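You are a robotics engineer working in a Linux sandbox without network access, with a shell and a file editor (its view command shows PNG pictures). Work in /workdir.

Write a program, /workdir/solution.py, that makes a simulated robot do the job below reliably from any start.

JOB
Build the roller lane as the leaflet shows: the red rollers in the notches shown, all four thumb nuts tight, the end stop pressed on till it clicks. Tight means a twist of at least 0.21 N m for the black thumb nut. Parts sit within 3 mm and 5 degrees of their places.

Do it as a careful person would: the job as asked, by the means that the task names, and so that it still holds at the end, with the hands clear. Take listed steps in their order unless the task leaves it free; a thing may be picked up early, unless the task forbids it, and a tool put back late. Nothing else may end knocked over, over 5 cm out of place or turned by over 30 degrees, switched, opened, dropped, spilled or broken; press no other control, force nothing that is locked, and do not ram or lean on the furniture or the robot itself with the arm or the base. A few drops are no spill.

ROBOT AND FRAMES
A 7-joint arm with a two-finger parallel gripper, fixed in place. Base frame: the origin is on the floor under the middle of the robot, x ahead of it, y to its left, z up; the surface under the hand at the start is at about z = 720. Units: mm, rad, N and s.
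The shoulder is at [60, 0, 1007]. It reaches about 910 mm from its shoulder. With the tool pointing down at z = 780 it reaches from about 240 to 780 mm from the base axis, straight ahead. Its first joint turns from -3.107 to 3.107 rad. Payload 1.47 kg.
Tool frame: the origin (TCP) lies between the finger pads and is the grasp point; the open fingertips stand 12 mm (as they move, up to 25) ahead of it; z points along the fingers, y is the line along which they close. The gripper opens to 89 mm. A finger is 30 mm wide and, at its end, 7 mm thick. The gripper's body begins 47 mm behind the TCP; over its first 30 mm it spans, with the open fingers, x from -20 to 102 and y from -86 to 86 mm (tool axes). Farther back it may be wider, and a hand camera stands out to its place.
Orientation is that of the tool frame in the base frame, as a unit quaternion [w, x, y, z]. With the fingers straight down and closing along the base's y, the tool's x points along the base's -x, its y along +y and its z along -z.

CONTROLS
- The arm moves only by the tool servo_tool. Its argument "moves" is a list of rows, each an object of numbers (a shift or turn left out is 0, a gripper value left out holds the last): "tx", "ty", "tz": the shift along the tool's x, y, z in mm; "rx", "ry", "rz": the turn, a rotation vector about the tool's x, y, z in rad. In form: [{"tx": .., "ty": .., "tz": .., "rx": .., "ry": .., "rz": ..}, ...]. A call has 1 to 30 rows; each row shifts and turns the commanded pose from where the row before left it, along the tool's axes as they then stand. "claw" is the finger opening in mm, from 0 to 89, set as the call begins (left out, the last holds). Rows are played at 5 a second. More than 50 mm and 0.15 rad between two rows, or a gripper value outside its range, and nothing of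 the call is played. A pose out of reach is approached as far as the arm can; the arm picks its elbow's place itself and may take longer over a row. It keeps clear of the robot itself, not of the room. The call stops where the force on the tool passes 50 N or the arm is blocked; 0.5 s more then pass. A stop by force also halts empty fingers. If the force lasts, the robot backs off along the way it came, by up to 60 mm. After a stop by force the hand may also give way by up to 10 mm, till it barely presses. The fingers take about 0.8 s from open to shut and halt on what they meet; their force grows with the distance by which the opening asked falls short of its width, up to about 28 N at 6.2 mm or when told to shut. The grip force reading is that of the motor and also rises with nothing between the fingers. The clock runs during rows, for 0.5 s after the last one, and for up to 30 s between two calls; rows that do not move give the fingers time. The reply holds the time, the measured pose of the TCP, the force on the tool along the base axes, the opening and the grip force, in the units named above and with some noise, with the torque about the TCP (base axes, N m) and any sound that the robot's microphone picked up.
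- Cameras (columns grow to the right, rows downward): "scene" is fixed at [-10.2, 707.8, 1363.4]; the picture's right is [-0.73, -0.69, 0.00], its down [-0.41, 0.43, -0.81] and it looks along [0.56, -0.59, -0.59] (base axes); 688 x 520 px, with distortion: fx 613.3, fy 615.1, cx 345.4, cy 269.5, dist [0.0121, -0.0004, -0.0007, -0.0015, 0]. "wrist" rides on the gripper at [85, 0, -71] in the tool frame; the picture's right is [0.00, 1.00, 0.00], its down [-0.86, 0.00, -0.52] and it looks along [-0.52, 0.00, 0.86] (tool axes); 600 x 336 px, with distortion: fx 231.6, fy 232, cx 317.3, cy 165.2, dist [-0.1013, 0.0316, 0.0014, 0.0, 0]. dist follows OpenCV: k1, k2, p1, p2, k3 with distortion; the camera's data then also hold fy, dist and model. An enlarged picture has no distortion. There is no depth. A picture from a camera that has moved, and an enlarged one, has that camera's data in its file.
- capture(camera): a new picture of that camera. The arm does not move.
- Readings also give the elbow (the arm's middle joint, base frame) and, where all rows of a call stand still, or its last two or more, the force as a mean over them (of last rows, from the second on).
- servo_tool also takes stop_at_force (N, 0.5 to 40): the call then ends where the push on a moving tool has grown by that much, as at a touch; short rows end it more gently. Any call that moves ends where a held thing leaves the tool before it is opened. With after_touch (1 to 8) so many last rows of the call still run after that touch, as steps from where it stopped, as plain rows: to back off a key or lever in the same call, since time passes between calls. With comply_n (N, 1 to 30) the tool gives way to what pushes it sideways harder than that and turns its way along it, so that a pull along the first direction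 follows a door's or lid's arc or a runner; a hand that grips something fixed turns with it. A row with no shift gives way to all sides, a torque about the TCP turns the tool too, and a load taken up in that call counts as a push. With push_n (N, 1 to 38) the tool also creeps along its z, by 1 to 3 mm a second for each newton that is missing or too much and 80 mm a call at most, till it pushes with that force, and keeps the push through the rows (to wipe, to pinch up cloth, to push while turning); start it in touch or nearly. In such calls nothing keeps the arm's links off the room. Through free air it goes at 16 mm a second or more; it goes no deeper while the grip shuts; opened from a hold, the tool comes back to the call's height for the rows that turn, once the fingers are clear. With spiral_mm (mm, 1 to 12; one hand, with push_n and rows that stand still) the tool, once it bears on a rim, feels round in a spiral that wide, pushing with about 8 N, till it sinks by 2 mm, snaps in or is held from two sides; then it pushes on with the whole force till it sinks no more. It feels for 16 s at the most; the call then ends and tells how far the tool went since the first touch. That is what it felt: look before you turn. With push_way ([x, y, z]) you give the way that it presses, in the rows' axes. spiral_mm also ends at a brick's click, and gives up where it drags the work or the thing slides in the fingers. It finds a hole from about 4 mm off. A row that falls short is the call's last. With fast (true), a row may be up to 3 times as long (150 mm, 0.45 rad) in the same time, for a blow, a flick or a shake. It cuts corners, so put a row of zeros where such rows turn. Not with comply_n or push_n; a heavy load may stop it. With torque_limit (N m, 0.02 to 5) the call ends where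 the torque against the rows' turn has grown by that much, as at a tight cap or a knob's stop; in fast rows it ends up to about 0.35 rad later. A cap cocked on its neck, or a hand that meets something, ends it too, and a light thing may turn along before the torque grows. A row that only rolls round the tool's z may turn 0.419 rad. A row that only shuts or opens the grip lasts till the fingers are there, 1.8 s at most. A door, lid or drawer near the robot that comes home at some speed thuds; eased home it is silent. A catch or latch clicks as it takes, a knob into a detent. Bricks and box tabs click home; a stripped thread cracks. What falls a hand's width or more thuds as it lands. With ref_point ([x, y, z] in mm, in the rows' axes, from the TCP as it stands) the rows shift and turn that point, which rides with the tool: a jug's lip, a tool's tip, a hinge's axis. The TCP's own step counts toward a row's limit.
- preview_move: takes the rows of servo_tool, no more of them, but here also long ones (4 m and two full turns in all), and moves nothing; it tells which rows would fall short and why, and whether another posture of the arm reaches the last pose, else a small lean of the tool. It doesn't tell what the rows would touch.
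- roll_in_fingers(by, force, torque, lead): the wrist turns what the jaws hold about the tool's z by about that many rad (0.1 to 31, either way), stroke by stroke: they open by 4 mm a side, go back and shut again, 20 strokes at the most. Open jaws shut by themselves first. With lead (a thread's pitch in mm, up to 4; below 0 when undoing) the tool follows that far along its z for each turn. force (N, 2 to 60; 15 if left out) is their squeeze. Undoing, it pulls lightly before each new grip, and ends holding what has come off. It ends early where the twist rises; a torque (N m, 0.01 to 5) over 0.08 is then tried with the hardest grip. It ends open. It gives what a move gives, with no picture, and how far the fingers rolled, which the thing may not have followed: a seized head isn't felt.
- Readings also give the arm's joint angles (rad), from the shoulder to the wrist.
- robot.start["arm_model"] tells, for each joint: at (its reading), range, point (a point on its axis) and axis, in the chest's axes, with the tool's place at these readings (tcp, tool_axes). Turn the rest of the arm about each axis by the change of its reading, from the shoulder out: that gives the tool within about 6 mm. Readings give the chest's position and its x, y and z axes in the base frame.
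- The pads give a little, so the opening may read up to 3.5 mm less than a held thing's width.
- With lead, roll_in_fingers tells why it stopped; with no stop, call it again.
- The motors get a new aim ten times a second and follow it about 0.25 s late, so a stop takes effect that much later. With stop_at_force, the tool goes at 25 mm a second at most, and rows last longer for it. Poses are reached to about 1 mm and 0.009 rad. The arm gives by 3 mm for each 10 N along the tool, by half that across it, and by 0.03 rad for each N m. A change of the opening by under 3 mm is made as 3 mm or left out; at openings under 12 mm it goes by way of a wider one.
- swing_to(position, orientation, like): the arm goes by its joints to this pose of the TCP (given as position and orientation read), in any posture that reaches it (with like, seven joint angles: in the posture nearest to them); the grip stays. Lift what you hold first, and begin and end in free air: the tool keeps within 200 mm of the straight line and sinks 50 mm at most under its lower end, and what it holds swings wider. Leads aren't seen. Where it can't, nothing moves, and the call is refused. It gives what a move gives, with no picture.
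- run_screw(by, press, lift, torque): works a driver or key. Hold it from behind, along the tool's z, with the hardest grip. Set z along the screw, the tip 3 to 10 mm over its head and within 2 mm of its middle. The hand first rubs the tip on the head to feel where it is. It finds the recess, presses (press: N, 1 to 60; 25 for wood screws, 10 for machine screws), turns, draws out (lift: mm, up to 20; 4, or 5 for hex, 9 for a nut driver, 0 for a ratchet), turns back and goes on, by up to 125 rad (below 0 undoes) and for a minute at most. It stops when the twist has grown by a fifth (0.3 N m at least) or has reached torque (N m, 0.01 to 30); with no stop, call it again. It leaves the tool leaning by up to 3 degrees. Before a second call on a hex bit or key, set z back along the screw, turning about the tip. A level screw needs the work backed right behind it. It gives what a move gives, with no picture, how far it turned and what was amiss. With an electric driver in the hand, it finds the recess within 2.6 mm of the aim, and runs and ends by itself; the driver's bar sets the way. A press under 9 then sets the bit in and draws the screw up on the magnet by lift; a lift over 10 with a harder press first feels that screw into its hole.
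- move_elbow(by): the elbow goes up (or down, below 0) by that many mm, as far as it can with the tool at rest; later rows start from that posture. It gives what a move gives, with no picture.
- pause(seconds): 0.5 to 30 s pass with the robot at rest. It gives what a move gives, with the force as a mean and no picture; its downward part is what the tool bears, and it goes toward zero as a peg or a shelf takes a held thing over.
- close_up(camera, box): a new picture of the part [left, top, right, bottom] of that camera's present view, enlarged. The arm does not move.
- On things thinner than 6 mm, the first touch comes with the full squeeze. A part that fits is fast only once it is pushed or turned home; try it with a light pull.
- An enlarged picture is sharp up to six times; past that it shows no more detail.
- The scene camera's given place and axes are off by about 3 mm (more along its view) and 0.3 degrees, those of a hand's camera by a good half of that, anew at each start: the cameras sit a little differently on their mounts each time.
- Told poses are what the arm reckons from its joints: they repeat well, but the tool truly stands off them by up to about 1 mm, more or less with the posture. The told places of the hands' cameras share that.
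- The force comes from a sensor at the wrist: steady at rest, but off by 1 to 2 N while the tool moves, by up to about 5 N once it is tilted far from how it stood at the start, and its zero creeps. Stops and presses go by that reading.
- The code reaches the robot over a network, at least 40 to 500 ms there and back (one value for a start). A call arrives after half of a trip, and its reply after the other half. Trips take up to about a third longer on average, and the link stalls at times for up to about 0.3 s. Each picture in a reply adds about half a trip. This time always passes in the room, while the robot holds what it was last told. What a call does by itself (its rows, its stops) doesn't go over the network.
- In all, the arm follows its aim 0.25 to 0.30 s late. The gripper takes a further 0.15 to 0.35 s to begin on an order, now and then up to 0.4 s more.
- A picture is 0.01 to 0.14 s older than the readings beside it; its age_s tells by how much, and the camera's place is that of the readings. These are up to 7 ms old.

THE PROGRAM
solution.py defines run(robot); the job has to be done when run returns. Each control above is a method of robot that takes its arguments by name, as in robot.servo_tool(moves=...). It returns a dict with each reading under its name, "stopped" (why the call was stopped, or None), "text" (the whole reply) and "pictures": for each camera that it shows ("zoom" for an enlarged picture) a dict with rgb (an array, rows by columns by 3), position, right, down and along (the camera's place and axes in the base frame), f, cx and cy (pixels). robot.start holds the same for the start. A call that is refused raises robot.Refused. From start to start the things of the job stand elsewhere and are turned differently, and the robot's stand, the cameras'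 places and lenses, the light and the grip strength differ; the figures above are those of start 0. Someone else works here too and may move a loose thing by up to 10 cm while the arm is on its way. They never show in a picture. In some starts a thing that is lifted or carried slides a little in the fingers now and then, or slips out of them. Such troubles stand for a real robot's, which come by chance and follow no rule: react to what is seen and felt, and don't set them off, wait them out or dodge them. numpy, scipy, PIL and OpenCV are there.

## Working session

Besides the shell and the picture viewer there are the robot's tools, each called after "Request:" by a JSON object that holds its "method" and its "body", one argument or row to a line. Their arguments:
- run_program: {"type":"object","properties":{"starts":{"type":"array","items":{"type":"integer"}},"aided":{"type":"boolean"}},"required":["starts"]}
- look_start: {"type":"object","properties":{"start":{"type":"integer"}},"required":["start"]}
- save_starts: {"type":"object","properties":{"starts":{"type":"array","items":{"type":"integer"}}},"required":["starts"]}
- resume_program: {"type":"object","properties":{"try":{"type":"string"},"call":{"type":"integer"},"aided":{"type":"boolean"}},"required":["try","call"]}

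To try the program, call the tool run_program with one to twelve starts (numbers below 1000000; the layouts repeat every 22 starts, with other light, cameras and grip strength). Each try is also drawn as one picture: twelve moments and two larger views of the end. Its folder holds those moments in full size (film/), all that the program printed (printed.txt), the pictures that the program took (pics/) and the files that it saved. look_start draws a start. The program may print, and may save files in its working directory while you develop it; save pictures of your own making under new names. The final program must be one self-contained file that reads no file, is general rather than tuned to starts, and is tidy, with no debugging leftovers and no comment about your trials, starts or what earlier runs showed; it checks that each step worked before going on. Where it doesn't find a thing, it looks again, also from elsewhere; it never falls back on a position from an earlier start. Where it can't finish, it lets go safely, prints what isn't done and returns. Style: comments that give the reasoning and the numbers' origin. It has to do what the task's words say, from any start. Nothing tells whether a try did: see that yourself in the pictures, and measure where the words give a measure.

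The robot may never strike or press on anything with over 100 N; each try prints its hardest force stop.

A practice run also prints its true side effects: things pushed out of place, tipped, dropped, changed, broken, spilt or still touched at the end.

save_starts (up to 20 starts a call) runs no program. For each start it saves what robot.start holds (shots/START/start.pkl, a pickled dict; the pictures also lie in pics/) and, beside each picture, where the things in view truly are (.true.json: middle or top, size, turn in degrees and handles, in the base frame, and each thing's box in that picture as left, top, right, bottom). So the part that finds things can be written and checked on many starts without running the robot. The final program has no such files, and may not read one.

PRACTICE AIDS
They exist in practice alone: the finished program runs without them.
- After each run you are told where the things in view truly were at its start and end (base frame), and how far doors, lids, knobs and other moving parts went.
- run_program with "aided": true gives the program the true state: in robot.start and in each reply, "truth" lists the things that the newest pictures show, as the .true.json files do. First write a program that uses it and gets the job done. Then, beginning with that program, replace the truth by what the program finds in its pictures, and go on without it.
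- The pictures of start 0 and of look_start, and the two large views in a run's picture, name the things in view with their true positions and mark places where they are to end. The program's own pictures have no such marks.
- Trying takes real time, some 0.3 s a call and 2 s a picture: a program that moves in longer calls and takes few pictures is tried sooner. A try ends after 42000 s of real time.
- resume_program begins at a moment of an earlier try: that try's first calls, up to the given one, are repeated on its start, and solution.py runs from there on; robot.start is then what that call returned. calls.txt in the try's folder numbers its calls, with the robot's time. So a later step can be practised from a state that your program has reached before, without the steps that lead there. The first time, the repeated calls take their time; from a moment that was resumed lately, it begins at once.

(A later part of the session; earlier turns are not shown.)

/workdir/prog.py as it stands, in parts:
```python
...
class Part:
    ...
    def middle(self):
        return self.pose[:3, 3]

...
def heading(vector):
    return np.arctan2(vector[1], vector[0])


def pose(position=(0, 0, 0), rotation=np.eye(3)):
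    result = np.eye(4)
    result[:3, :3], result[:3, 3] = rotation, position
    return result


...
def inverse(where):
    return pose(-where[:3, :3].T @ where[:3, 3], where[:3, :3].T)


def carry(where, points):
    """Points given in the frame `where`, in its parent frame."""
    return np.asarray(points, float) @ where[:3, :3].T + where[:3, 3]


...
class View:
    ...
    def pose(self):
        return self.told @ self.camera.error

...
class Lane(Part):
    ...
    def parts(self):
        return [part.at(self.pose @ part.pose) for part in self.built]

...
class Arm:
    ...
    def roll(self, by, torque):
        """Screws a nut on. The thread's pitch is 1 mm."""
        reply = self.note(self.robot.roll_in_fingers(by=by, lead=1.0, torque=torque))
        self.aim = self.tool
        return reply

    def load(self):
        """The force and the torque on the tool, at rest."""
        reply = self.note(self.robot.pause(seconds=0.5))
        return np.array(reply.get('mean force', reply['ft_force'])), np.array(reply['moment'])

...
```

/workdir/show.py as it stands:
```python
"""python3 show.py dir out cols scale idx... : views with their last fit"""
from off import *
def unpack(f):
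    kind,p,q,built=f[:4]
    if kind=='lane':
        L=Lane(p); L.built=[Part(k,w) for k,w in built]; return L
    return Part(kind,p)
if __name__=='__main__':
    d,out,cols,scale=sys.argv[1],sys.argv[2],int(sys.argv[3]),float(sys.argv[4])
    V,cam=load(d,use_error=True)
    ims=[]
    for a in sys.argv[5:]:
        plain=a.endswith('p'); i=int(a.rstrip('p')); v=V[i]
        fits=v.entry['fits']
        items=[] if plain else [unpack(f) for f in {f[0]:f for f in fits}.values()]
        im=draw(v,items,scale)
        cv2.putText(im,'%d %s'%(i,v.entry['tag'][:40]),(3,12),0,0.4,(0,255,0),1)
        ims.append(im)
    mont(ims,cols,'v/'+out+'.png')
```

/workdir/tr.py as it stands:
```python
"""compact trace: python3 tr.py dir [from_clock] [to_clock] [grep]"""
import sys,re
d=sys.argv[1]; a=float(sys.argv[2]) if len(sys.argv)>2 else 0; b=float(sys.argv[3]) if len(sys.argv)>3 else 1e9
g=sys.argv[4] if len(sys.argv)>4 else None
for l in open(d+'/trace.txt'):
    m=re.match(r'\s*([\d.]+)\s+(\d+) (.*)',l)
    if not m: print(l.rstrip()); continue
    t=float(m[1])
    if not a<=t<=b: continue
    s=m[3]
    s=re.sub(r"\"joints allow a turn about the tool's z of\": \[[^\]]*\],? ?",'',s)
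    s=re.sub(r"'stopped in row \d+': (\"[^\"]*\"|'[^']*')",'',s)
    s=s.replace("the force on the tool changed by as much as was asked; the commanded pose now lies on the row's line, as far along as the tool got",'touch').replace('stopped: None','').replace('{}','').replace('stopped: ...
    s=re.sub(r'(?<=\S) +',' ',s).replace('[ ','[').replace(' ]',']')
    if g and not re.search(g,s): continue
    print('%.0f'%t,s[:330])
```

View /workdir/v/a.png

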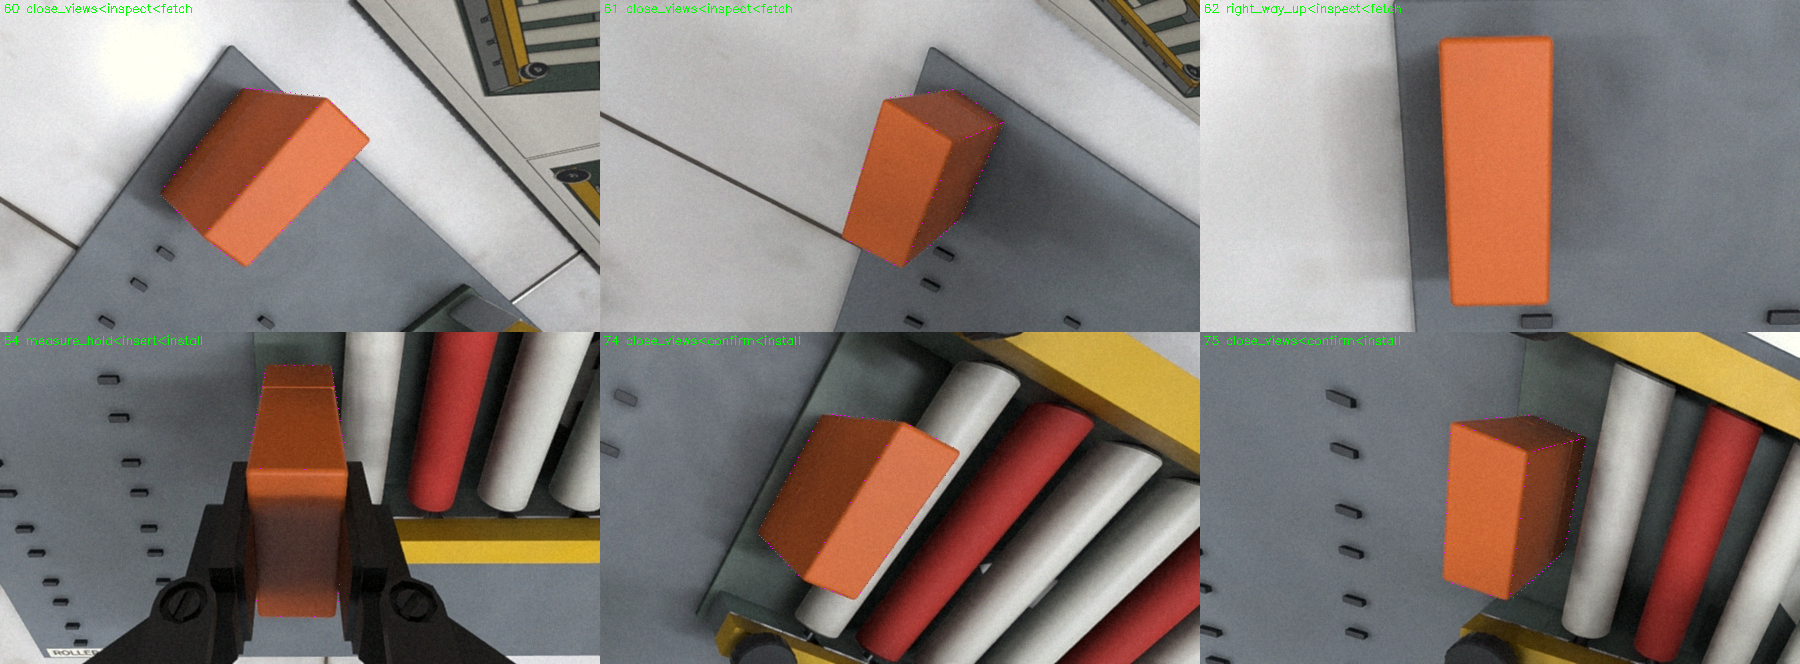

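Request:
{"method": "resume_program", "body": {
  "try": "runs/015_start0",
  "call": 686
}}

```text
start 0: the program ran to its end; ended at 1806 s after 8 calls; force stops 1, the hardest at 50 N; side effects: none; picture: runs/016_start0/film.png
truly, at the start (base frame, mm): notched rail middle [459.0, 20.0, 740.0], turned -90.0 degrees; yellow guide middle [377.0, 20.0, 734.0], turned -90.0 degrees; notched rail middle [418.0, 20.0, 740.0], turned -90.0 degrees; yellow guide middle [300.0, -44.0, 728.0], turned -92.0 degrees; white roller middle [461.0, 360.0, 738.0], turned -90.0 degrees; red brake roller middle [513.0, -320.0, 738.0], turned -90.0 degrees; white roller middle [357.0, 360.0, 738.0], turned -90.0 degrees; white roller middle [408.0, -357.0, 738.0], turned 99.0 degrees; red brake roller middle [513.0, 360.0, 738.0], turned -90.0 degrees; white roller middle [565.0, -320.0, 738.0], turned -90.0 degrees; white roller middle [298.0, 301.0, 732.0], turned 95.0 degrees; white roller middle [461.0, -320.0, 738.0], turned -90.0 degrees; white roller middle [565.0, 360.0, 738.0], turned -90.0 degrees; white roller middle [357.0, -320.0, 738.0], turned -90.0 degrees; black thumb nut middle [672.0, 302.0, 731.0], turned -114.0 degrees; black thumb nut middle [627.0, 352.0, 734.0], turned -90.0 degrees
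truly, at the end (base frame, mm): notched rail middle [646.0, 20.0, 746.0], turned -90.0 degrees; yellow guide middle [645.0, 21.0, 768.0], turned -90.0 degrees; notched rail middle [504.0, 21.0, 746.0], turned -90.0 degrees; yellow guide middle [503.0, 21.0, 768.0], turned -90.0 degrees; white roller middle [576.0, 77.0, 751.0], turned 180.0 degrees; red brake roller middle [576.0, 40.0, 751.0], turned 0.0 degrees; white roller middle [576.0, 2.0, 751.0], turned 180.0 degrees; white roller middle [576.0, -112.0, 751.0], turned 180.0 degrees; red brake roller middle [577.0, 154.0, 751.0], turned 180.0 degrees; white roller middle [577.0, 116.0, 751.0], turned 0.0 degrees; white roller middle [575.0, -150.0, 751.0], turned 0.0 degrees; white roller middle [576.0, -36.0, 751.0], turned 0.0 degrees; white roller middle [577.0, 192.0, 751.0], turned 180.0 degrees; white roller middle [576.0, -74.0, 751.0], turned 0.0 degrees; black thumb nut middle [646.0, 225.0, 784.0], turned 148.0 degrees; black thumb nut middle [504.0, 226.0, 784.0], turned -138.0 degrees
clock: 1784.9 | position: [574.2, 225.0, 854.8] | ft_force: [0.4, -0.4, 1.3] | mean force: [0.29, -0.11, 1.38] | moment: [0.06, 0.08, 0.01] | opening: 0.0
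clock: 1789.3 | position: [575.2, 224.6, 823.8] | ft_force: [0.1, -0.3, 1.7] | moment: [0.05, 0.04, 0.0] | opening: 0.0 | stopped in row 19: the force on the tool changed by as much as was asked; the commanded pose now lies on the row's line, as far along as the tool got
15 clock: 1792.0 | position: [577.4, 225.1, 823.5] | ft_force: [-2.0, -2.1, 14.5] | mean force: [-1.85, -1.79, 13.27] | moment: [-0.07, 0.12, 0.01] | opening: 0.0
25 clock: 1794.7 | position: [577.6, 225.1, 823.4] | ft_force: [-7.1, -3.9, 25.1] | mean force: [-7.22, -3.83, 24.45] | moment: [-0.15, 0.31, 0.01] | opening: 0.0
32 clock: 1797.3 | position: [577.9, 225.1, 823.3] | ft_force: [-10.6, -5.1, 32.0] | mean force: [-10.46, -5.21, 31.32] | moment: [-0.2, 0.39, 0.01] | opening: 0.0
38 clock: 1800.0 | position: [577.7, 225.5, 823.3] | ft_force: [-12.2, -5.6, 38.1] | mean force: [-12.52, -5.48, 37.49] | moment: [-0.19, 0.52, -0.01] | opening: 0.0
clock: 1801.9 | position: [577.6, 225.6, 823.4] | ft_force: [-1.9, -1.5, 18.0] | mean force: [-2.08, -1.62, 18.02] | moment: [-0.1, 0.19, 0.0] | opening: 0.0
clock: 1803.3 | position: [578.0, 225.3, 823.8] | ft_force: [0.5, -0.5, 3.2] | moment: [0.01, 0.07, 0.01] | opening: 0.0 | stopped in row 4: the force on the tool changed by as much as was asked; the commanded pose now lies on the row's line, as far along as the tool got
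```

```bash
cd /workdir && cat > solution.py <<'E'
import numpy as np
from scipy.spatial.transform import Rotation
def short(r):
    return ' | '.join(l for l in r['text'].split('\n') if not l.startswith(('chest','elbow','joint','orient','grasp','stops','ft_f','opening','clock')))[:300]
def truth(robot):
    r=robot.close_up(camera='wrist',box=[260,170,350,230])
    print([{k:v for k,v in t.items() if k!='box'} for t in r['truth'] if 'stop' in t['name'] or 'bed' in t['name']])
def run(robot):
    w,x,y,z=robot.start['orientation']; R=Rotation.from_quat([x,y,z,w]).as_matrix()
    F0=np.array(robot.start['mean force'])
    truth(robot)
    r=robot.servo_tool(moves=[{'tz':2.0}]*25,stop_at_force=4.0); print(short(r))
    F=np.zeros(3)
    for k in range(9):
        d=R.T@(np.r_[0.15*F[:2],0]+np.array([-.38,-.16,-1])*1.5)
        r=robot.servo_tool(moves=[dict(tx=d[0],ty=d[1],tz=d[2]),{},{},{}]); F=np.array(r['mean force'])-F0; print(short(r))
        if F[2]>40: break
    r=robot.servo_tool(moves=[{'tz':-3.0}]*7+[{}]*2); print(short(r))
    truth(robot)
    r=robot.servo_tool(moves=[{'tz':-30.0}]*6+[{}]*2)
E
```

```text
(no output)
```

Request:
{"method": "resume_program", "body": {
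  "try": "runs/015_start0",
  "call": 686,
  "aided": true
}}

```text
start 0: the program ran to its end; ended at 1808 s after 14 calls; force stops 0; side effects: none; picture: runs/017_start0/film.png
truly, at the start (base frame, mm): notched rail middle [459.0, 20.0, 740.0], turned -90.0 degrees; yellow guide middle [377.0, 20.0, 734.0], turned -90.0 degrees; notched rail middle [418.0, 20.0, 740.0], turned -90.0 degrees; yellow guide middle [300.0, -44.0, 728.0], turned -92.0 degrees; white roller middle [461.0, 360.0, 738.0], turned -90.0 degrees; red brake roller middle [513.0, -320.0, 738.0], turned -90.0 degrees; white roller middle [357.0, 360.0, 738.0], turned -90.0 degrees; white roller middle [408.0, -357.0, 738.0], turned 99.0 degrees; red brake roller middle [513.0, 360.0, 738.0], turned -90.0 degrees; white roller middle [565.0, -320.0, 738.0], turned -90.0 degrees; white roller middle [298.0, 301.0, 732.0], turned 95.0 degrees; white roller middle [461.0, -320.0, 738.0], turned -90.0 degrees; white roller middle [565.0, 360.0, 738.0], turned -90.0 degrees; white roller middle [357.0, -320.0, 738.0], turned -90.0 degrees; black thumb nut middle [672.0, 302.0, 731.0], turned -114.0 degrees; black thumb nut middle [627.0, 352.0, 734.0], turned -90.0 degrees
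truly, at the end (base frame, mm): notched rail middle [645.0, 20.0, 746.0], turned -90.0 degrees; yellow guide middle [644.0, 21.0, 768.0], turned -90.0 degrees; notched rail middle [503.0, 20.0, 746.0], turned -90.0 degrees; yellow guide middle [502.0, 21.0, 768.0], turned -90.0 degrees; white roller middle [576.0, 77.0, 751.0], turned 180.0 degrees; red brake roller middle [576.0, 40.0, 751.0], turned 0.0 degrees; white roller middle [576.0, 1.0, 751.0], turned 180.0 degrees; white roller middle [575.0, -112.0, 751.0], turned 180.0 degrees; red brake roller middle [576.0, 154.0, 751.0], turned 180.0 degrees; white roller middle [576.0, 116.0, 751.0], turned 0.0 degrees; white roller middle [575.0, -150.0, 751.0], turned 0.0 degrees; white roller middle [575.0, -36.0, 751.0], turned 0.0 degrees; white roller middle [576.0, 192.0, 751.0], turned 180.0 degrees; white roller middle [575.0, -74.0, 751.0], turned 0.0 degrees; black thumb nut middle [645.0, 225.0, 784.0], turned 148.0 degrees; black thumb nut middle [503.0, 225.0, 784.0], turned -138.0 degrees
[]
position: [575.2, 225.2, 823.8] | moment: [0.01, 0.03, 0.01] | stopped in row 19: the force on the tool changed by as much as was asked; the commanded pose now lies on the row's line, as far along as the tool got
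position: [574.6, 224.7, 823.8] | mean force: [0.42, 0.75, 3.64] | moment: [0.03, -0.02, 0.02]
position: [574.3, 224.9, 823.7] | mean force: [0.32, 0.19, 6.64] | moment: [0.01, -0.02, 0.01]
position: [574.7, 224.8, 823.6] | mean force: [-0.43, 0.53, 8.13] | moment: [0.03, -0.02, 0.01]
position: [574.5, 224.7, 823.6] | mean force: [-0.24, 0.34, 10.87] | moment: [0.05, 0.01, 0.01]
position: [574.7, 224.7, 823.5] | mean force: [-0.46, 0.13, 12.37] | moment: [-0.02, 0.0, 0.01]
position: [574.1, 224.8, 823.5] | mean force: [-0.01, -0.19, 14.98] | moment: [0.02, -0.02, 0.01]
position: [573.6, 224.7, 823.4] | mean force: [0.46, 0.0, 16.14] | moment: [0.03, 0.02, 0.02]
position: [573.6, 224.7, 823.4] | mean force: [0.17, -0.18, 18.74] | moment: [0.0, 0.05, 0.01]
position: [574.1, 225.1, 822.6] | mean force: [1.26, 0.59, 18.7] | moment: [-0.06, 0.05, 0.0] | heard: snap
position: [569.4, 223.0, 831.3] | mean force: [0.07, -0.3, 1.25] | moment: [0.05, 0.05, 0.0]
[]
```

```bash
cd /workdir && cat > t16.py <<'E'
from show import *
import sys
d=sys.argv[1]
V,cam=load(d,use_error=True)
done=set()
for i,v in enumerate(V):
    if v.entry['tag'].startswith('stud_views') and i not in done and any(f[0]=='lane' for f in v.entry['fits']):
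        vs=V[i:i+4]; done|=set(range(i,i+4))
        lane=unpack([f for f in v.entry['fits'] if f[0]=='lane'][-1]); out=[]
        for p in lane.parts():
            q=carry(inverse(lane.pose),p.middle)
            if p.kind in ROLLERS and abs(q[0])>160 or p.kind=='guide':
                s=fit(vs,p,(3,1,.3,1e-4,.002,.005),(4,3,2,1)); out.append('%s %s %.2f'%(p.kind[0],carry(inverse(lane.pose),s.middle)[:2].round(1),s.quality))
        print(i,int(v.entry['clock']),lane.middle[:2],'%.1f'%(1000*heading(lane.pose[:,0])-1570.8),*out)
E
python3 t16.py runs/015_start0; python3 t16.py runs/012_start0 | cut -c1-150| sed -n '4,14p'; python3 tr.py runs/015_start0 730 1730 'roll_in|feel. 5|settle' | cut -c1-230 | sed 's/roll_in_fingers//; s/the twist at the wrist rose to the torque asked for/TQ/'
```

```text
6 921 [574.43  19.38] 1.2 w [171.8  -1.2] 0.74 w [-170.4   -1.1] 0.64 g [  0.8 -71.2] 0.97 g [ 0.7 70.9] 0.70
18 1152 [573.78  19.44] -2.6 w [171.8  -1.3] 0.64 w [-170.5   -1.6] 0.68 g [  0.9 -71.2] 0.97 g [ 2.3 70.8] 0.66
38 1439 [573.42  20.44] -2.2 w [171.7  -2.2] 0.70 w [-170.6   -1.6] 0.68 g [  1.  -71.2] 0.67 g [-1.8 70.9] 0.61
49 1489 [573.4   20.46] -2.3 w [171.6  -2.1] 0.67 w [-170.5   -1.3] 0.70 g [  1.  -71.4] 0.66 g [-2.  71.1] 0.69
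54 1714 [573.65  19.79] -2.7 w [171.8  -3.3] 0.71 w [-170.4   -2.6] 0.66 g [  2.3 -71.3] 0.72 g [ 2.2 71. ] 0.70
66 1757 [573.68  19.92] -3.0 w [171.7  -2.5] 0.66 w [-170.5   -1.9] 0.61 g [  0.7 -71.6] 0.50 g [ 1.2 71.1] 0.51
70 1796 [573.68  19.82] -3.4 w [171.8  -2.5] 0.76 w [-170.3   -1.5] 0.63 g [  2.4 -71.2] 0.70 g [ 2.5 70.7] 0.72
84 1864 [573.63  20.61] -3.3 w [171.6  -2.3] 0.67 w [-170.6   -1.7] 0.73 g [ -2.1 -71.3] 0.70 g [-2.  70.9] 0.64
98 1931 [573.76  20.74] -3.2 w [171.6  -1.5] 0.68 w [-170.5   -2. ] 0.75 g [ -0.3 -71.3] 0.48 g [-1.9 70.9] 0.68
112 1998 [573.79  20.77] -3.8 w [171.6  -1.6] 0.61 w [-170.6   -3. ] 0.71 g [ -2.4 -71.3] 0.65 g [-2.  70.9] 0.70
123 601 [574.01  21.05] 2.1 w [171.3  -0.3] 0.61 w [-170.4   -0.2] 0.67
131 636 [574.38  21.16] 1.2 w [171.6  -1. ] 0.73 w [-170.6   -1.2] 0.80
142 689 [574.48  19.67] 0.2 w [171.8  -1.3] 0.69 w [-170.5   -1.1] 0.63 g [  0.8 -71.2] 0.95
151 724 [574.44  20.43] 0.3 w [171.4  -1.4] 0.71 w [-170.6   -1.1] 0.69 g [  0.6 -71.2] 0.95 g [ 0.3 71. ] 0.98
155 748 [574.24  20.32] 0.1 w [171.6  -1.2] 0.67 w [-170.6   -1.1] 0.70 g [  0.6 -71.2] 0.97 g [ 0.2 70.9] 0.95
161 954 [574.69  19.6 ] -0.8 w [171.7  -0.6] 0.69 w [-170.5   -1. ] 0.64 g [  0.8 -71.1] 0.91 g [ 0.6 71. ] 0.67
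172 1005 [574.69  19.51] -0.9 w [171.8  -0.6] 0.70 w [-170.5   -2. ] 0.58 g [  0.8 -71. ] 0.95 g [ 0.4 70.9] 0.69
178 1032 [574.72  19.46] -1.0 w [171.7  -0.6] 0.71 w [-170.4   -1.1] 0.65 g [  0.8 -71.2] 0.95 g [ 0.5 71. ] 0.70
184 1057 [574.66  19.47] -0.9 w [171.8  -0.6] 0.69 w [-170.5   -1.4] 0.65 g [  0.7 -71.2] 0.95 g [ 0.6 71.1] 0.67
190 1259 [574.74  19.38] -0.6 w [171.7  -0.6] 0.69 w [-170.4   -1. ] 0.67 g [  0.8 -71.1] 0.99 g [ 1. 71.] 0.47
201 1305 [574.61  19.28] -0.9 w [171.7  -0.4] 0.71 w [-170.3   -1.2] 0.63 g [  0.7 -71.2] 0.95 g [ 0.9 71. ] 0.44
742   settle calls 1 miss [-0.32 -0.12 -0.07] [-0.4 2. 3.3]
742   . feel{ 5.0} pos [503.5, 224.3, 812.6] F [0.0, 0.1, 1.0] M [-0.03, 0.0, 0.02] op 42.0 
745   .  {'by': 31.0, 'lead': 1.0, 'torque': 0.3} pos [502.4, 224.3, 809.9] F [-0.2, 0.2, 0.8] M [-0.04, -0.02, 0.0] op 41.6 {'mean force': [-0.25, 0.27, 0.79], 'fingers rolled': 19.024, 'strokes': 7}
809   .  {'by': 31.0, 'lead': 1.0, 'torque': 0.3} pos [502.5, 224.6, 806.4] F [-0.3, 0.0, 0.7] M [0.0, -0.04, 0.0] op 41.2 {'mean force': [-0.36, -0.05, 0.49], 'fingers rolled': 15.708, 'strokes': 6}
871   .  {'by': 31.0, 'lead': 1.0, 'torque': 0.3} pos [502.8, 224.7, 805.7] F [0.3, -0.3, 0.5] M [0.03, 0.04, 0.0] op 41.2 stopped: TQ {'mean force': [0.14, -0.07, 0.
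904   .  {'by': 1.0, 'lead': 1.0, 'torque': 0.3} pos [503.0, 224.7, 805.7] F [-0.2, 0.0, 0.9] M [0.0, -0.02, 0.0] op 41.2 stopped: TQ {'mean force': [-0.01, -0.04, 0.
949   . feel{ 5.0} pos [627.5, -312.6, 755.7] F [0.3, 0.0, 1.0] M [-0.01, 0.04, 0.0] op 44.4 
964  settle calls 1 miss [0.09 0.09 -0.26] [1.9 -1.1 -3.]
979   settle calls 2 miss [0.14 -0.37 0.47] [-2.3 -1.6 -3.6]
979   . feel{ 5.0} pos [503.7, -184.9, 811.6] F [-0.1, -0.2, 1.1] M [0.03, -0.01, -0.01] op 41.6 
981   .  {'by': 31.0, 'lead': 1.0, 'torque': 0.3} pos [502.4, -185.0, 807.3] F [0.3, -0.1, 0.7] M [0.02, 0.04, 0.0] op 41.2 {'mean force': [0.18, -0.08, 0.62], 'fingers rolled': 19.199, 'strokes': 7}
1046   .  {'by': 31.0, 'lead': 1.0, 'torque': 0.3} pos [502.1, -185.2, 804.0] F [0.0, -0.1, 0.6] M [0.01, 0.0, 0.0] op 41.2 {'mean force': [0.12, -0.16, 0.06], 'fingers rolled': 15.708, 'strokes': 6}
1109   .  {'by': 31.0, 'lead': 1.0, 'torque': 0.3} pos [501.8, -184.9, 802.9] F [-0.1, 0.3, 0.3] M [-0.04, -0.01, 0.0] op 41.2 stopped: TQ {'mean force': [-0.13, 0.16
1134   .  {'by': 1.0, 'lead': 1.0, 'torque': 0.3} pos [501.8, -184.9, 802.6] F [0.3, 0.0, 0.7] M [0.01, 0.05, 0.0] op 41.2 stopped: TQ {'mean force': [0.22, 0.23, 0.7
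1225   . feel{ 5.0} pos [697.7, -261.7, 747.7] F [0.0, -0.2, 0.9] M [0.04, 0.01, 0.0] op 44.0 {'stops so far': '1, the hardest at 50 N'}
1245  settle calls 4 miss [0.08 -0.34 -0.31] [0.6 1.8 1.6]
1259   settle calls 1 miss [0.13 -0.3 -0.08] [-5.7 2.8 3.1]
1259   . feel{ 5.0} pos [644.5, -186.0, 812.2] F [-0.1, 0.2, 0.9] M [-0.03, -0.01, 0.0] op 42.4 {'stops so far': '1, the hardest at 50 N'}
1262   .  {'by': 31.0, 'lead': 1.0, 'torque': 0.3} pos [644.2, -185.5, 809.1] F [0.1, 0.0, 1.4] M [0.0, 0.02, -0.01] op 41.2 {'mean force': [-0.7, -0.46, 0.5], 'stops so far': '1, the hardest at 50 N', 'fingers roll
1326   .  {'by': 31.0, 'lead': 1.0, 'torque': 0.3} pos [643.3, -185.5, 805.7] F [0.1, -0.2, 0.7] M [0.04, 0.03, 0.0] op 41.2 {'mean force': [0.12, -0.31, 0.88], 'stops so far': '1, the hardest at 50 N', 'fingers rol
1388   .  {'by': 31.0, 'lead': 1.0, 'torque': 0.3} pos [644.1, -185.2, 804.9] F [0.0, 0.1, 1.0] M [-0.01, 0.01, 0.01] op 41.2 stopped: TQ {'mean force': [0.13, 0.17, 
1423   .  {'by': 1.0, 'lead': 1.0, 'torque': 0.3} pos [644.1, -185.1, 805.0] F [0.3, 0.0, 1.1] M [-0.01, 0.05, 0.0] op 41.2 stopped: TQ {'mean force': [0.24, 0.03, 0.
1473   . feel{ 5.0} pos [675.4, 302.9, 753.2] F [0.3, -0.1, 0.6] M [0.02, 0.05, 0.0] op 44.4 {'stops so far': '1, the hardest at 50 N'}
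1509  settle calls 3 miss [0.13 -0.28 0.44] [-0.2 1. -1.4]
1522   settle calls 1 miss [0.15 0.23 -0.21] [2.6 -3.6 3.4]
1522   . feel{ 5.0} pos [645.1, 225.7, 813.0] F [-0.2, 0.2, 1.2] M [-0.03, -0.02, 0.0] op 41.6 {'stops so far': '1, the hardest at 50 N'}
1524   .  {'by': 31.0, 'lead': 1.0, 'torque': 0.3} pos [645.7, 225.0, 810.4] F [0.2, 0.0, 1.1] M [-0.01, 0.04, -0.01] op 42.0 {'mean force': [0.18, -0.03, 0.97], 'stops so far': '1, the hardest at 50 N', 'fingers ro
1589   .  {'by': 31.0, 'lead': 1.0, 'torque': 0.3} pos [644.3, 224.8, 806.9] F [0.3, 0.0, 0.7] M [-0.01, 0.06, -0.01] op 42.0 {'mean force': [0.13, -0.22, 1.02], 'stops so far': '1, the hardest at 50 N', 'fingers ro
1652   .  {'by': 31.0, 'lead': 1.0, 'torque': 0.3} pos [644.8, 225.1, 806.7] F [-0.3, -0.3, 1.2] M [0.05, -0.04, 0.01] op 42.4 stopped: it turns too hard, or the strokes slip, at about 0.29 N m {'mean force': [-0.16
1678   .  {'by': 31.0, 'lead': 1.0, 'torque': 0.3} pos [644.7, 225.0, 806.7] F [0.2, 0.1, 1.1] M [-0.03, 0.04, 0.0] op 41.2 stopped: TQ {'mean force': [0.29, 0.09, 1.
1690   .  {'by': 1.0, 'lead': 1.0, 'torque': 0.3} pos [644.6, 224.9, 806.6] F [-0.2, -0.3, 1.4] M [0.05, -0.01, 0.0] op 41.2 stopped: TQ {'mean force': [-0.18, -0.18,
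```

```bash
cd /workdir && wc -l src/*.py && cat src/10_head.py && cat ed.py build.py
```

```text
  207 src/10_head.py
  334 src/20_view.py
  171 src/30_find.py
   41 src/35_leaflet.py
  212 src/40_arm.py
  149 src/50_plan.py
  190 src/60_job.py
  352 src/70_build.py
 1656 total
"""Builds the roller lane as its leaflet shows.

Every part is found in the wrist camera's pictures by fitting its outline, picked up, measured
again in the fingers and set into the lane under a force guard. The base plate lies loose, so
it is measured anew as the work goes on. Units: mm, rad, N. Poses are 4 x 4 matrices.
"""
import collections
import copy
import functools
import itertools

import cv2
import numpy as np
from scipy import ndimage
from scipy.spatial.transform import Rotation

# ---------------------------------------------------------------------------------------------
# The kit. Sizes are triangulated from close-ups. The lane's frame has its origin in the middle
# of the plate's top, x along the arrow and z up; a part's frame is in the middle of its box.
# ---------------------------------------------------------------------------------------------
TABLE = 720.0                       # from the task; refined when the plate is measured
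MAT, PLATE = 6.0, 6.0               # thickness of the mat, and of the plate that lies on it
MAT_HALF, MAT_Y = (420.0, 171.5), 82.0      # the mat's size, and its middle as the kit is laid out
PLATE_HALF = (224.6, 81.3)
ARROW = [(101.1, 0), (60.4, 25.4), (60.4, 8.7), (-100.3, 8.7), (-100.3, -8.7), (60.4, -8.7),
         (60.4, -25.4)]
STUD_X, STUD_Y, STUD_TOP = 205.0, 71.0, 59.7
STUDS = [(STUD_X, STUD_Y), (-STUD_X, STUD_Y), (-STUD_X, -STUD_Y), (STUD_X, -STUD_Y)]
THREAD = 6.0                        # a nut's way down from where its thread takes; the pitch is 1
TAB_X, TAB_HALF = 205.0, (5.8, 11.7, 9.2)
NOTCHES = 171.0 - 38.0 * np.arange(10)      # counted from the end stop
NOTCH_MOUTH = 5.3                   # half the width of a notch at its chamfered top
AXLE_Z = 19.3                       # a seated roller's axis over the plate
HOLE = 4.0                          # radius of the bars' holes; a stud's is 3
SLEEVE, PIN = 59.0, 3.0             # a roller's half length without its pins; their radius
NUT_HEAD = (-2.4, 8.25)             # the knurled head's extent along the nut's axis
HALF = {'rail': (220.0, 8.0, 14.0), 'guide': (220.0, 8.0, 8.0), 'white': (77.0, 12.0, 12.0),
        'red': (77.0, 12.0, 12.0), 'nut': (14.0, 14.0, 8.25), 'stop': (12.0, 28.0, 32.0)}
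KIT = {'rail': 2, 'guide': 2, 'red': 2, 'stop': 1, 'white': 8, 'nut': 4}
BARS, ROLLERS = ('rail', 'guide'), ('white', 'red')
NAMES = {'rail': 'notched rail', 'guide': 'yellow guide', 'white': 'white roller',
         'red': 'red roller', 'nut': 'thumb nut', 'stop': 'end stop'}
PANEL_HALF = (92.5, 33.5)           # the plate as the leaflet draws it from above
LEAFLET = ((-315, -50, 0), (110, 250, 0))   # the sheet's corners from that drawing's middle

UP = np.array([0.0, 0.0, 1.0])


class Setback(Exception):
    """A step did not work, but may be tried again."""


class OutOfReach(Setback):
    """The arm cannot follow a way from its present posture."""


class Part:
    """A thing of a kind at a pose. Its quality is the share of its outline that was seen there."""

    def __init__(self, kind, where):
        self.kind, self.pose, self.quality = kind, where, 0.0

    @property
    def middle(self):
        return self.pose[:3, 3]

    def at(self, where):
        moved = copy.copy(self)
        moved.pose = where
        return moved

    def outline(self, eye):
        return OUTLINES[self.kind](self.kind, eye)

    def corners(self, margin=0.0):
        half = np.add(HALF[self.kind], margin)
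        return carry(self.pose, box_points(-half, half))

    def surface(self):
        return carry(self.pose, surface_of(self.kind))

    def gap_to(self, points):
        """How far points lie outside the part's box; below 0 inside it."""
        return (np.abs(carry(inverse(self.pose), points)) - HALF[self.kind]).max(axis=-1)

    def hides(self, points, eye):
        """Whether the part's box stands between points and an eye."""
        start = carry(inverse(self.pose), points)
        sight = carry(inverse(self.pose), eye) - start + 1e-9
        shares = np.sort([(side * np.array(HALF[self.kind]) - start) / sight for side in (1, -1)], axis=0)
        return np.maximum(shares[0].max(axis=1), 0.005) < shares[1].min(axis=1)


# ---------------------------------------------------------------------------------------------
# Geometry
# ---------------------------------------------------------------------------------------------
def turn(*vector):
    """The rotation matrix of a rotation vector."""
    return cv2.Rodrigues(np.ravel(vector).astype(float))[0]


def turn_vector(rotation):
    return Rotation.from_matrix(rotation).as_rotvec()


def turn_onto(a, b):
    """The smallest rotation that takes the unit vector a to b."""
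    axis = np.cross(a, b)
    return turn(unit(axis) * np.arctan2(np.linalg.norm(axis), a @ b))


def unit(vector):
    return vector / (np.linalg.norm(vector, axis=-1, keepdims=True) + 1e-12)


def angle_between(a, b):
    return np.arccos(np.clip(a @ b, -1, 1))


def wrap(angle):
    return (angle + np.pi) % (2 * np.pi) - np.pi


def heading(vector):
    return np.arctan2(vector[1], vector[0])


def pose(position=(0, 0, 0), rotation=np.eye(3)):
    result = np.eye(4)
    result[:3, :3], result[:3, 3] = rotation, position
    return result


def turned(*vector):
    return pose(rotation=turn(*vector))


def inverse(where):
    return pose(-where[:3, :3].T @ where[:3, 3], where[:3, :3].T)


def carry(where, points):
    """Points given in the frame `where`, in its parent frame."""
    return np.asarray(points, float) @ where[:3, :3].T + where[:3, 3]


def shifted(where, shift):
    return pose(where[:3, 3] + shift, where[:3, :3])


def raised(where, height):
    return shifted(where, UP * height)


def backed(tool, distance):
    """A tool pose drawn back along the fingers."""
    return shifted(tool, -distance * tool[:3, 2])


def box_points(low, high, spacing=1e9):
    """A grid of points on the faces of a box; without a spacing, its corners."""
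    axes = [np.linspace(a, b, int(np.ceil(abs(b - a) / spacing)) + 1) for a, b in zip(low, high)]
    grid = np.array(list(itertools.product(*axes)))
    return grid[((grid == low) | (grid == high)).any(axis=1)]


def tube_points(radius, low, high):
    """Points on a cylinder about z."""
    return np.vstack([ring(0, 0, z, radius, int(2 * radius))[:, :3]
                      for z in np.linspace(low, high, int((high - low) / 4) + 2)])


@functools.lru_cache(None)
def surface_of(kind):
    """Points about 4 mm apart on a part, for keeping the hand clear of it."""
    half = np.array(HALF[kind])
    if kind in ROLLERS:
        return np.vstack([tube_points(half[1], -SLEEVE, SLEEVE),
                          tube_points(PIN, -half[0], half[0])])[:, [2, 0, 1]]
    if kind == 'nut':
        return np.vstack([tube_points(half[0], *NUT_HEAD), tube_points(8, -half[2], half[2])])
    return box_points(-half, half, 4.0)


# ---------------------------------------------------------------------------------------------
# The hand's shape in the tool frame, measured in the scene camera's pictures
# ---------------------------------------------------------------------------------------------
def tip_reach(opening):
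    """How far the fingertips stand ahead of the TCP (found by touching a flat top)."""
    return float(np.interp(opening, (0, 16, 28, 35, 50, 70, 89),
                           (24.6, 25.2, 25.0, 24.6, 22.8, 18.8, 12.3)))


@functools.lru_cache(None)
def hand_boxes(opening):
    """The hand's half at y > 0 as boxes (low, high), and the corners of both halves' boxes."""
    tip, pad = tip_reach(opening), opening / 2
    link = np.linspace((0, pad + 12, tip - 44), (0, pad + 42, tip - 66), 5)
    boxes = np.array([((-15, pad, tip - 40), (15, pad + 7, tip)),               # pad
                      ((-9, pad + 7, tip - 40), (9, pad + 12.5, tip - 9)),      # rib on its back
                      ((-14, pad - 2, tip - 66), (14, pad + 14, tip - 42)),     # inner link
                      *((joint - (11, 7, 7), joint + (11, 7, 7)) for joint in link),
                      ((-25, 0, -100), (25, 50, -47)),          # body
                      ((-42, 0, -230), (42, 52, -100)),         # upper body and wrist
                      ((25, 0, -98), (102, 15, -60)),           # camera
                      ((-62, 0, -112), (-25, 17, -72))], float)     # box on the hand's back
    return boxes, np.array([box_points(*box) * (1, side, 1) for box in boxes for side in (1, -1)])
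def sub(p,*pairs):
    p='src/'+p+'.py' if '.' not in p else p
    s=open(p).read()
    for a,b in pairs:
        assert s.count(a)==1,(p,a,s.count(a))
        s=s.replace(a,b)
    open(p,'w').write(s)
def between(p,a,b,new):
    p='src/'+p+'.py' if '.' not in p else p
    s=open(p).read(); assert s.count(a)==1,(a,s.count(a))
    i=s.index(a); j=s.index(b,i+1) if b else len(s)
    open(p,'w').write(s[:i]+new+s[j:])
import sys,glob
src=''.join(open(f).read() for f in sorted(glob.glob('src/*.py')))
open('prog.py','w').write(src)
extra=''.join(open(f).read() for f in sys.argv[1:])
open('solution.py','w').write(src+extra)
```

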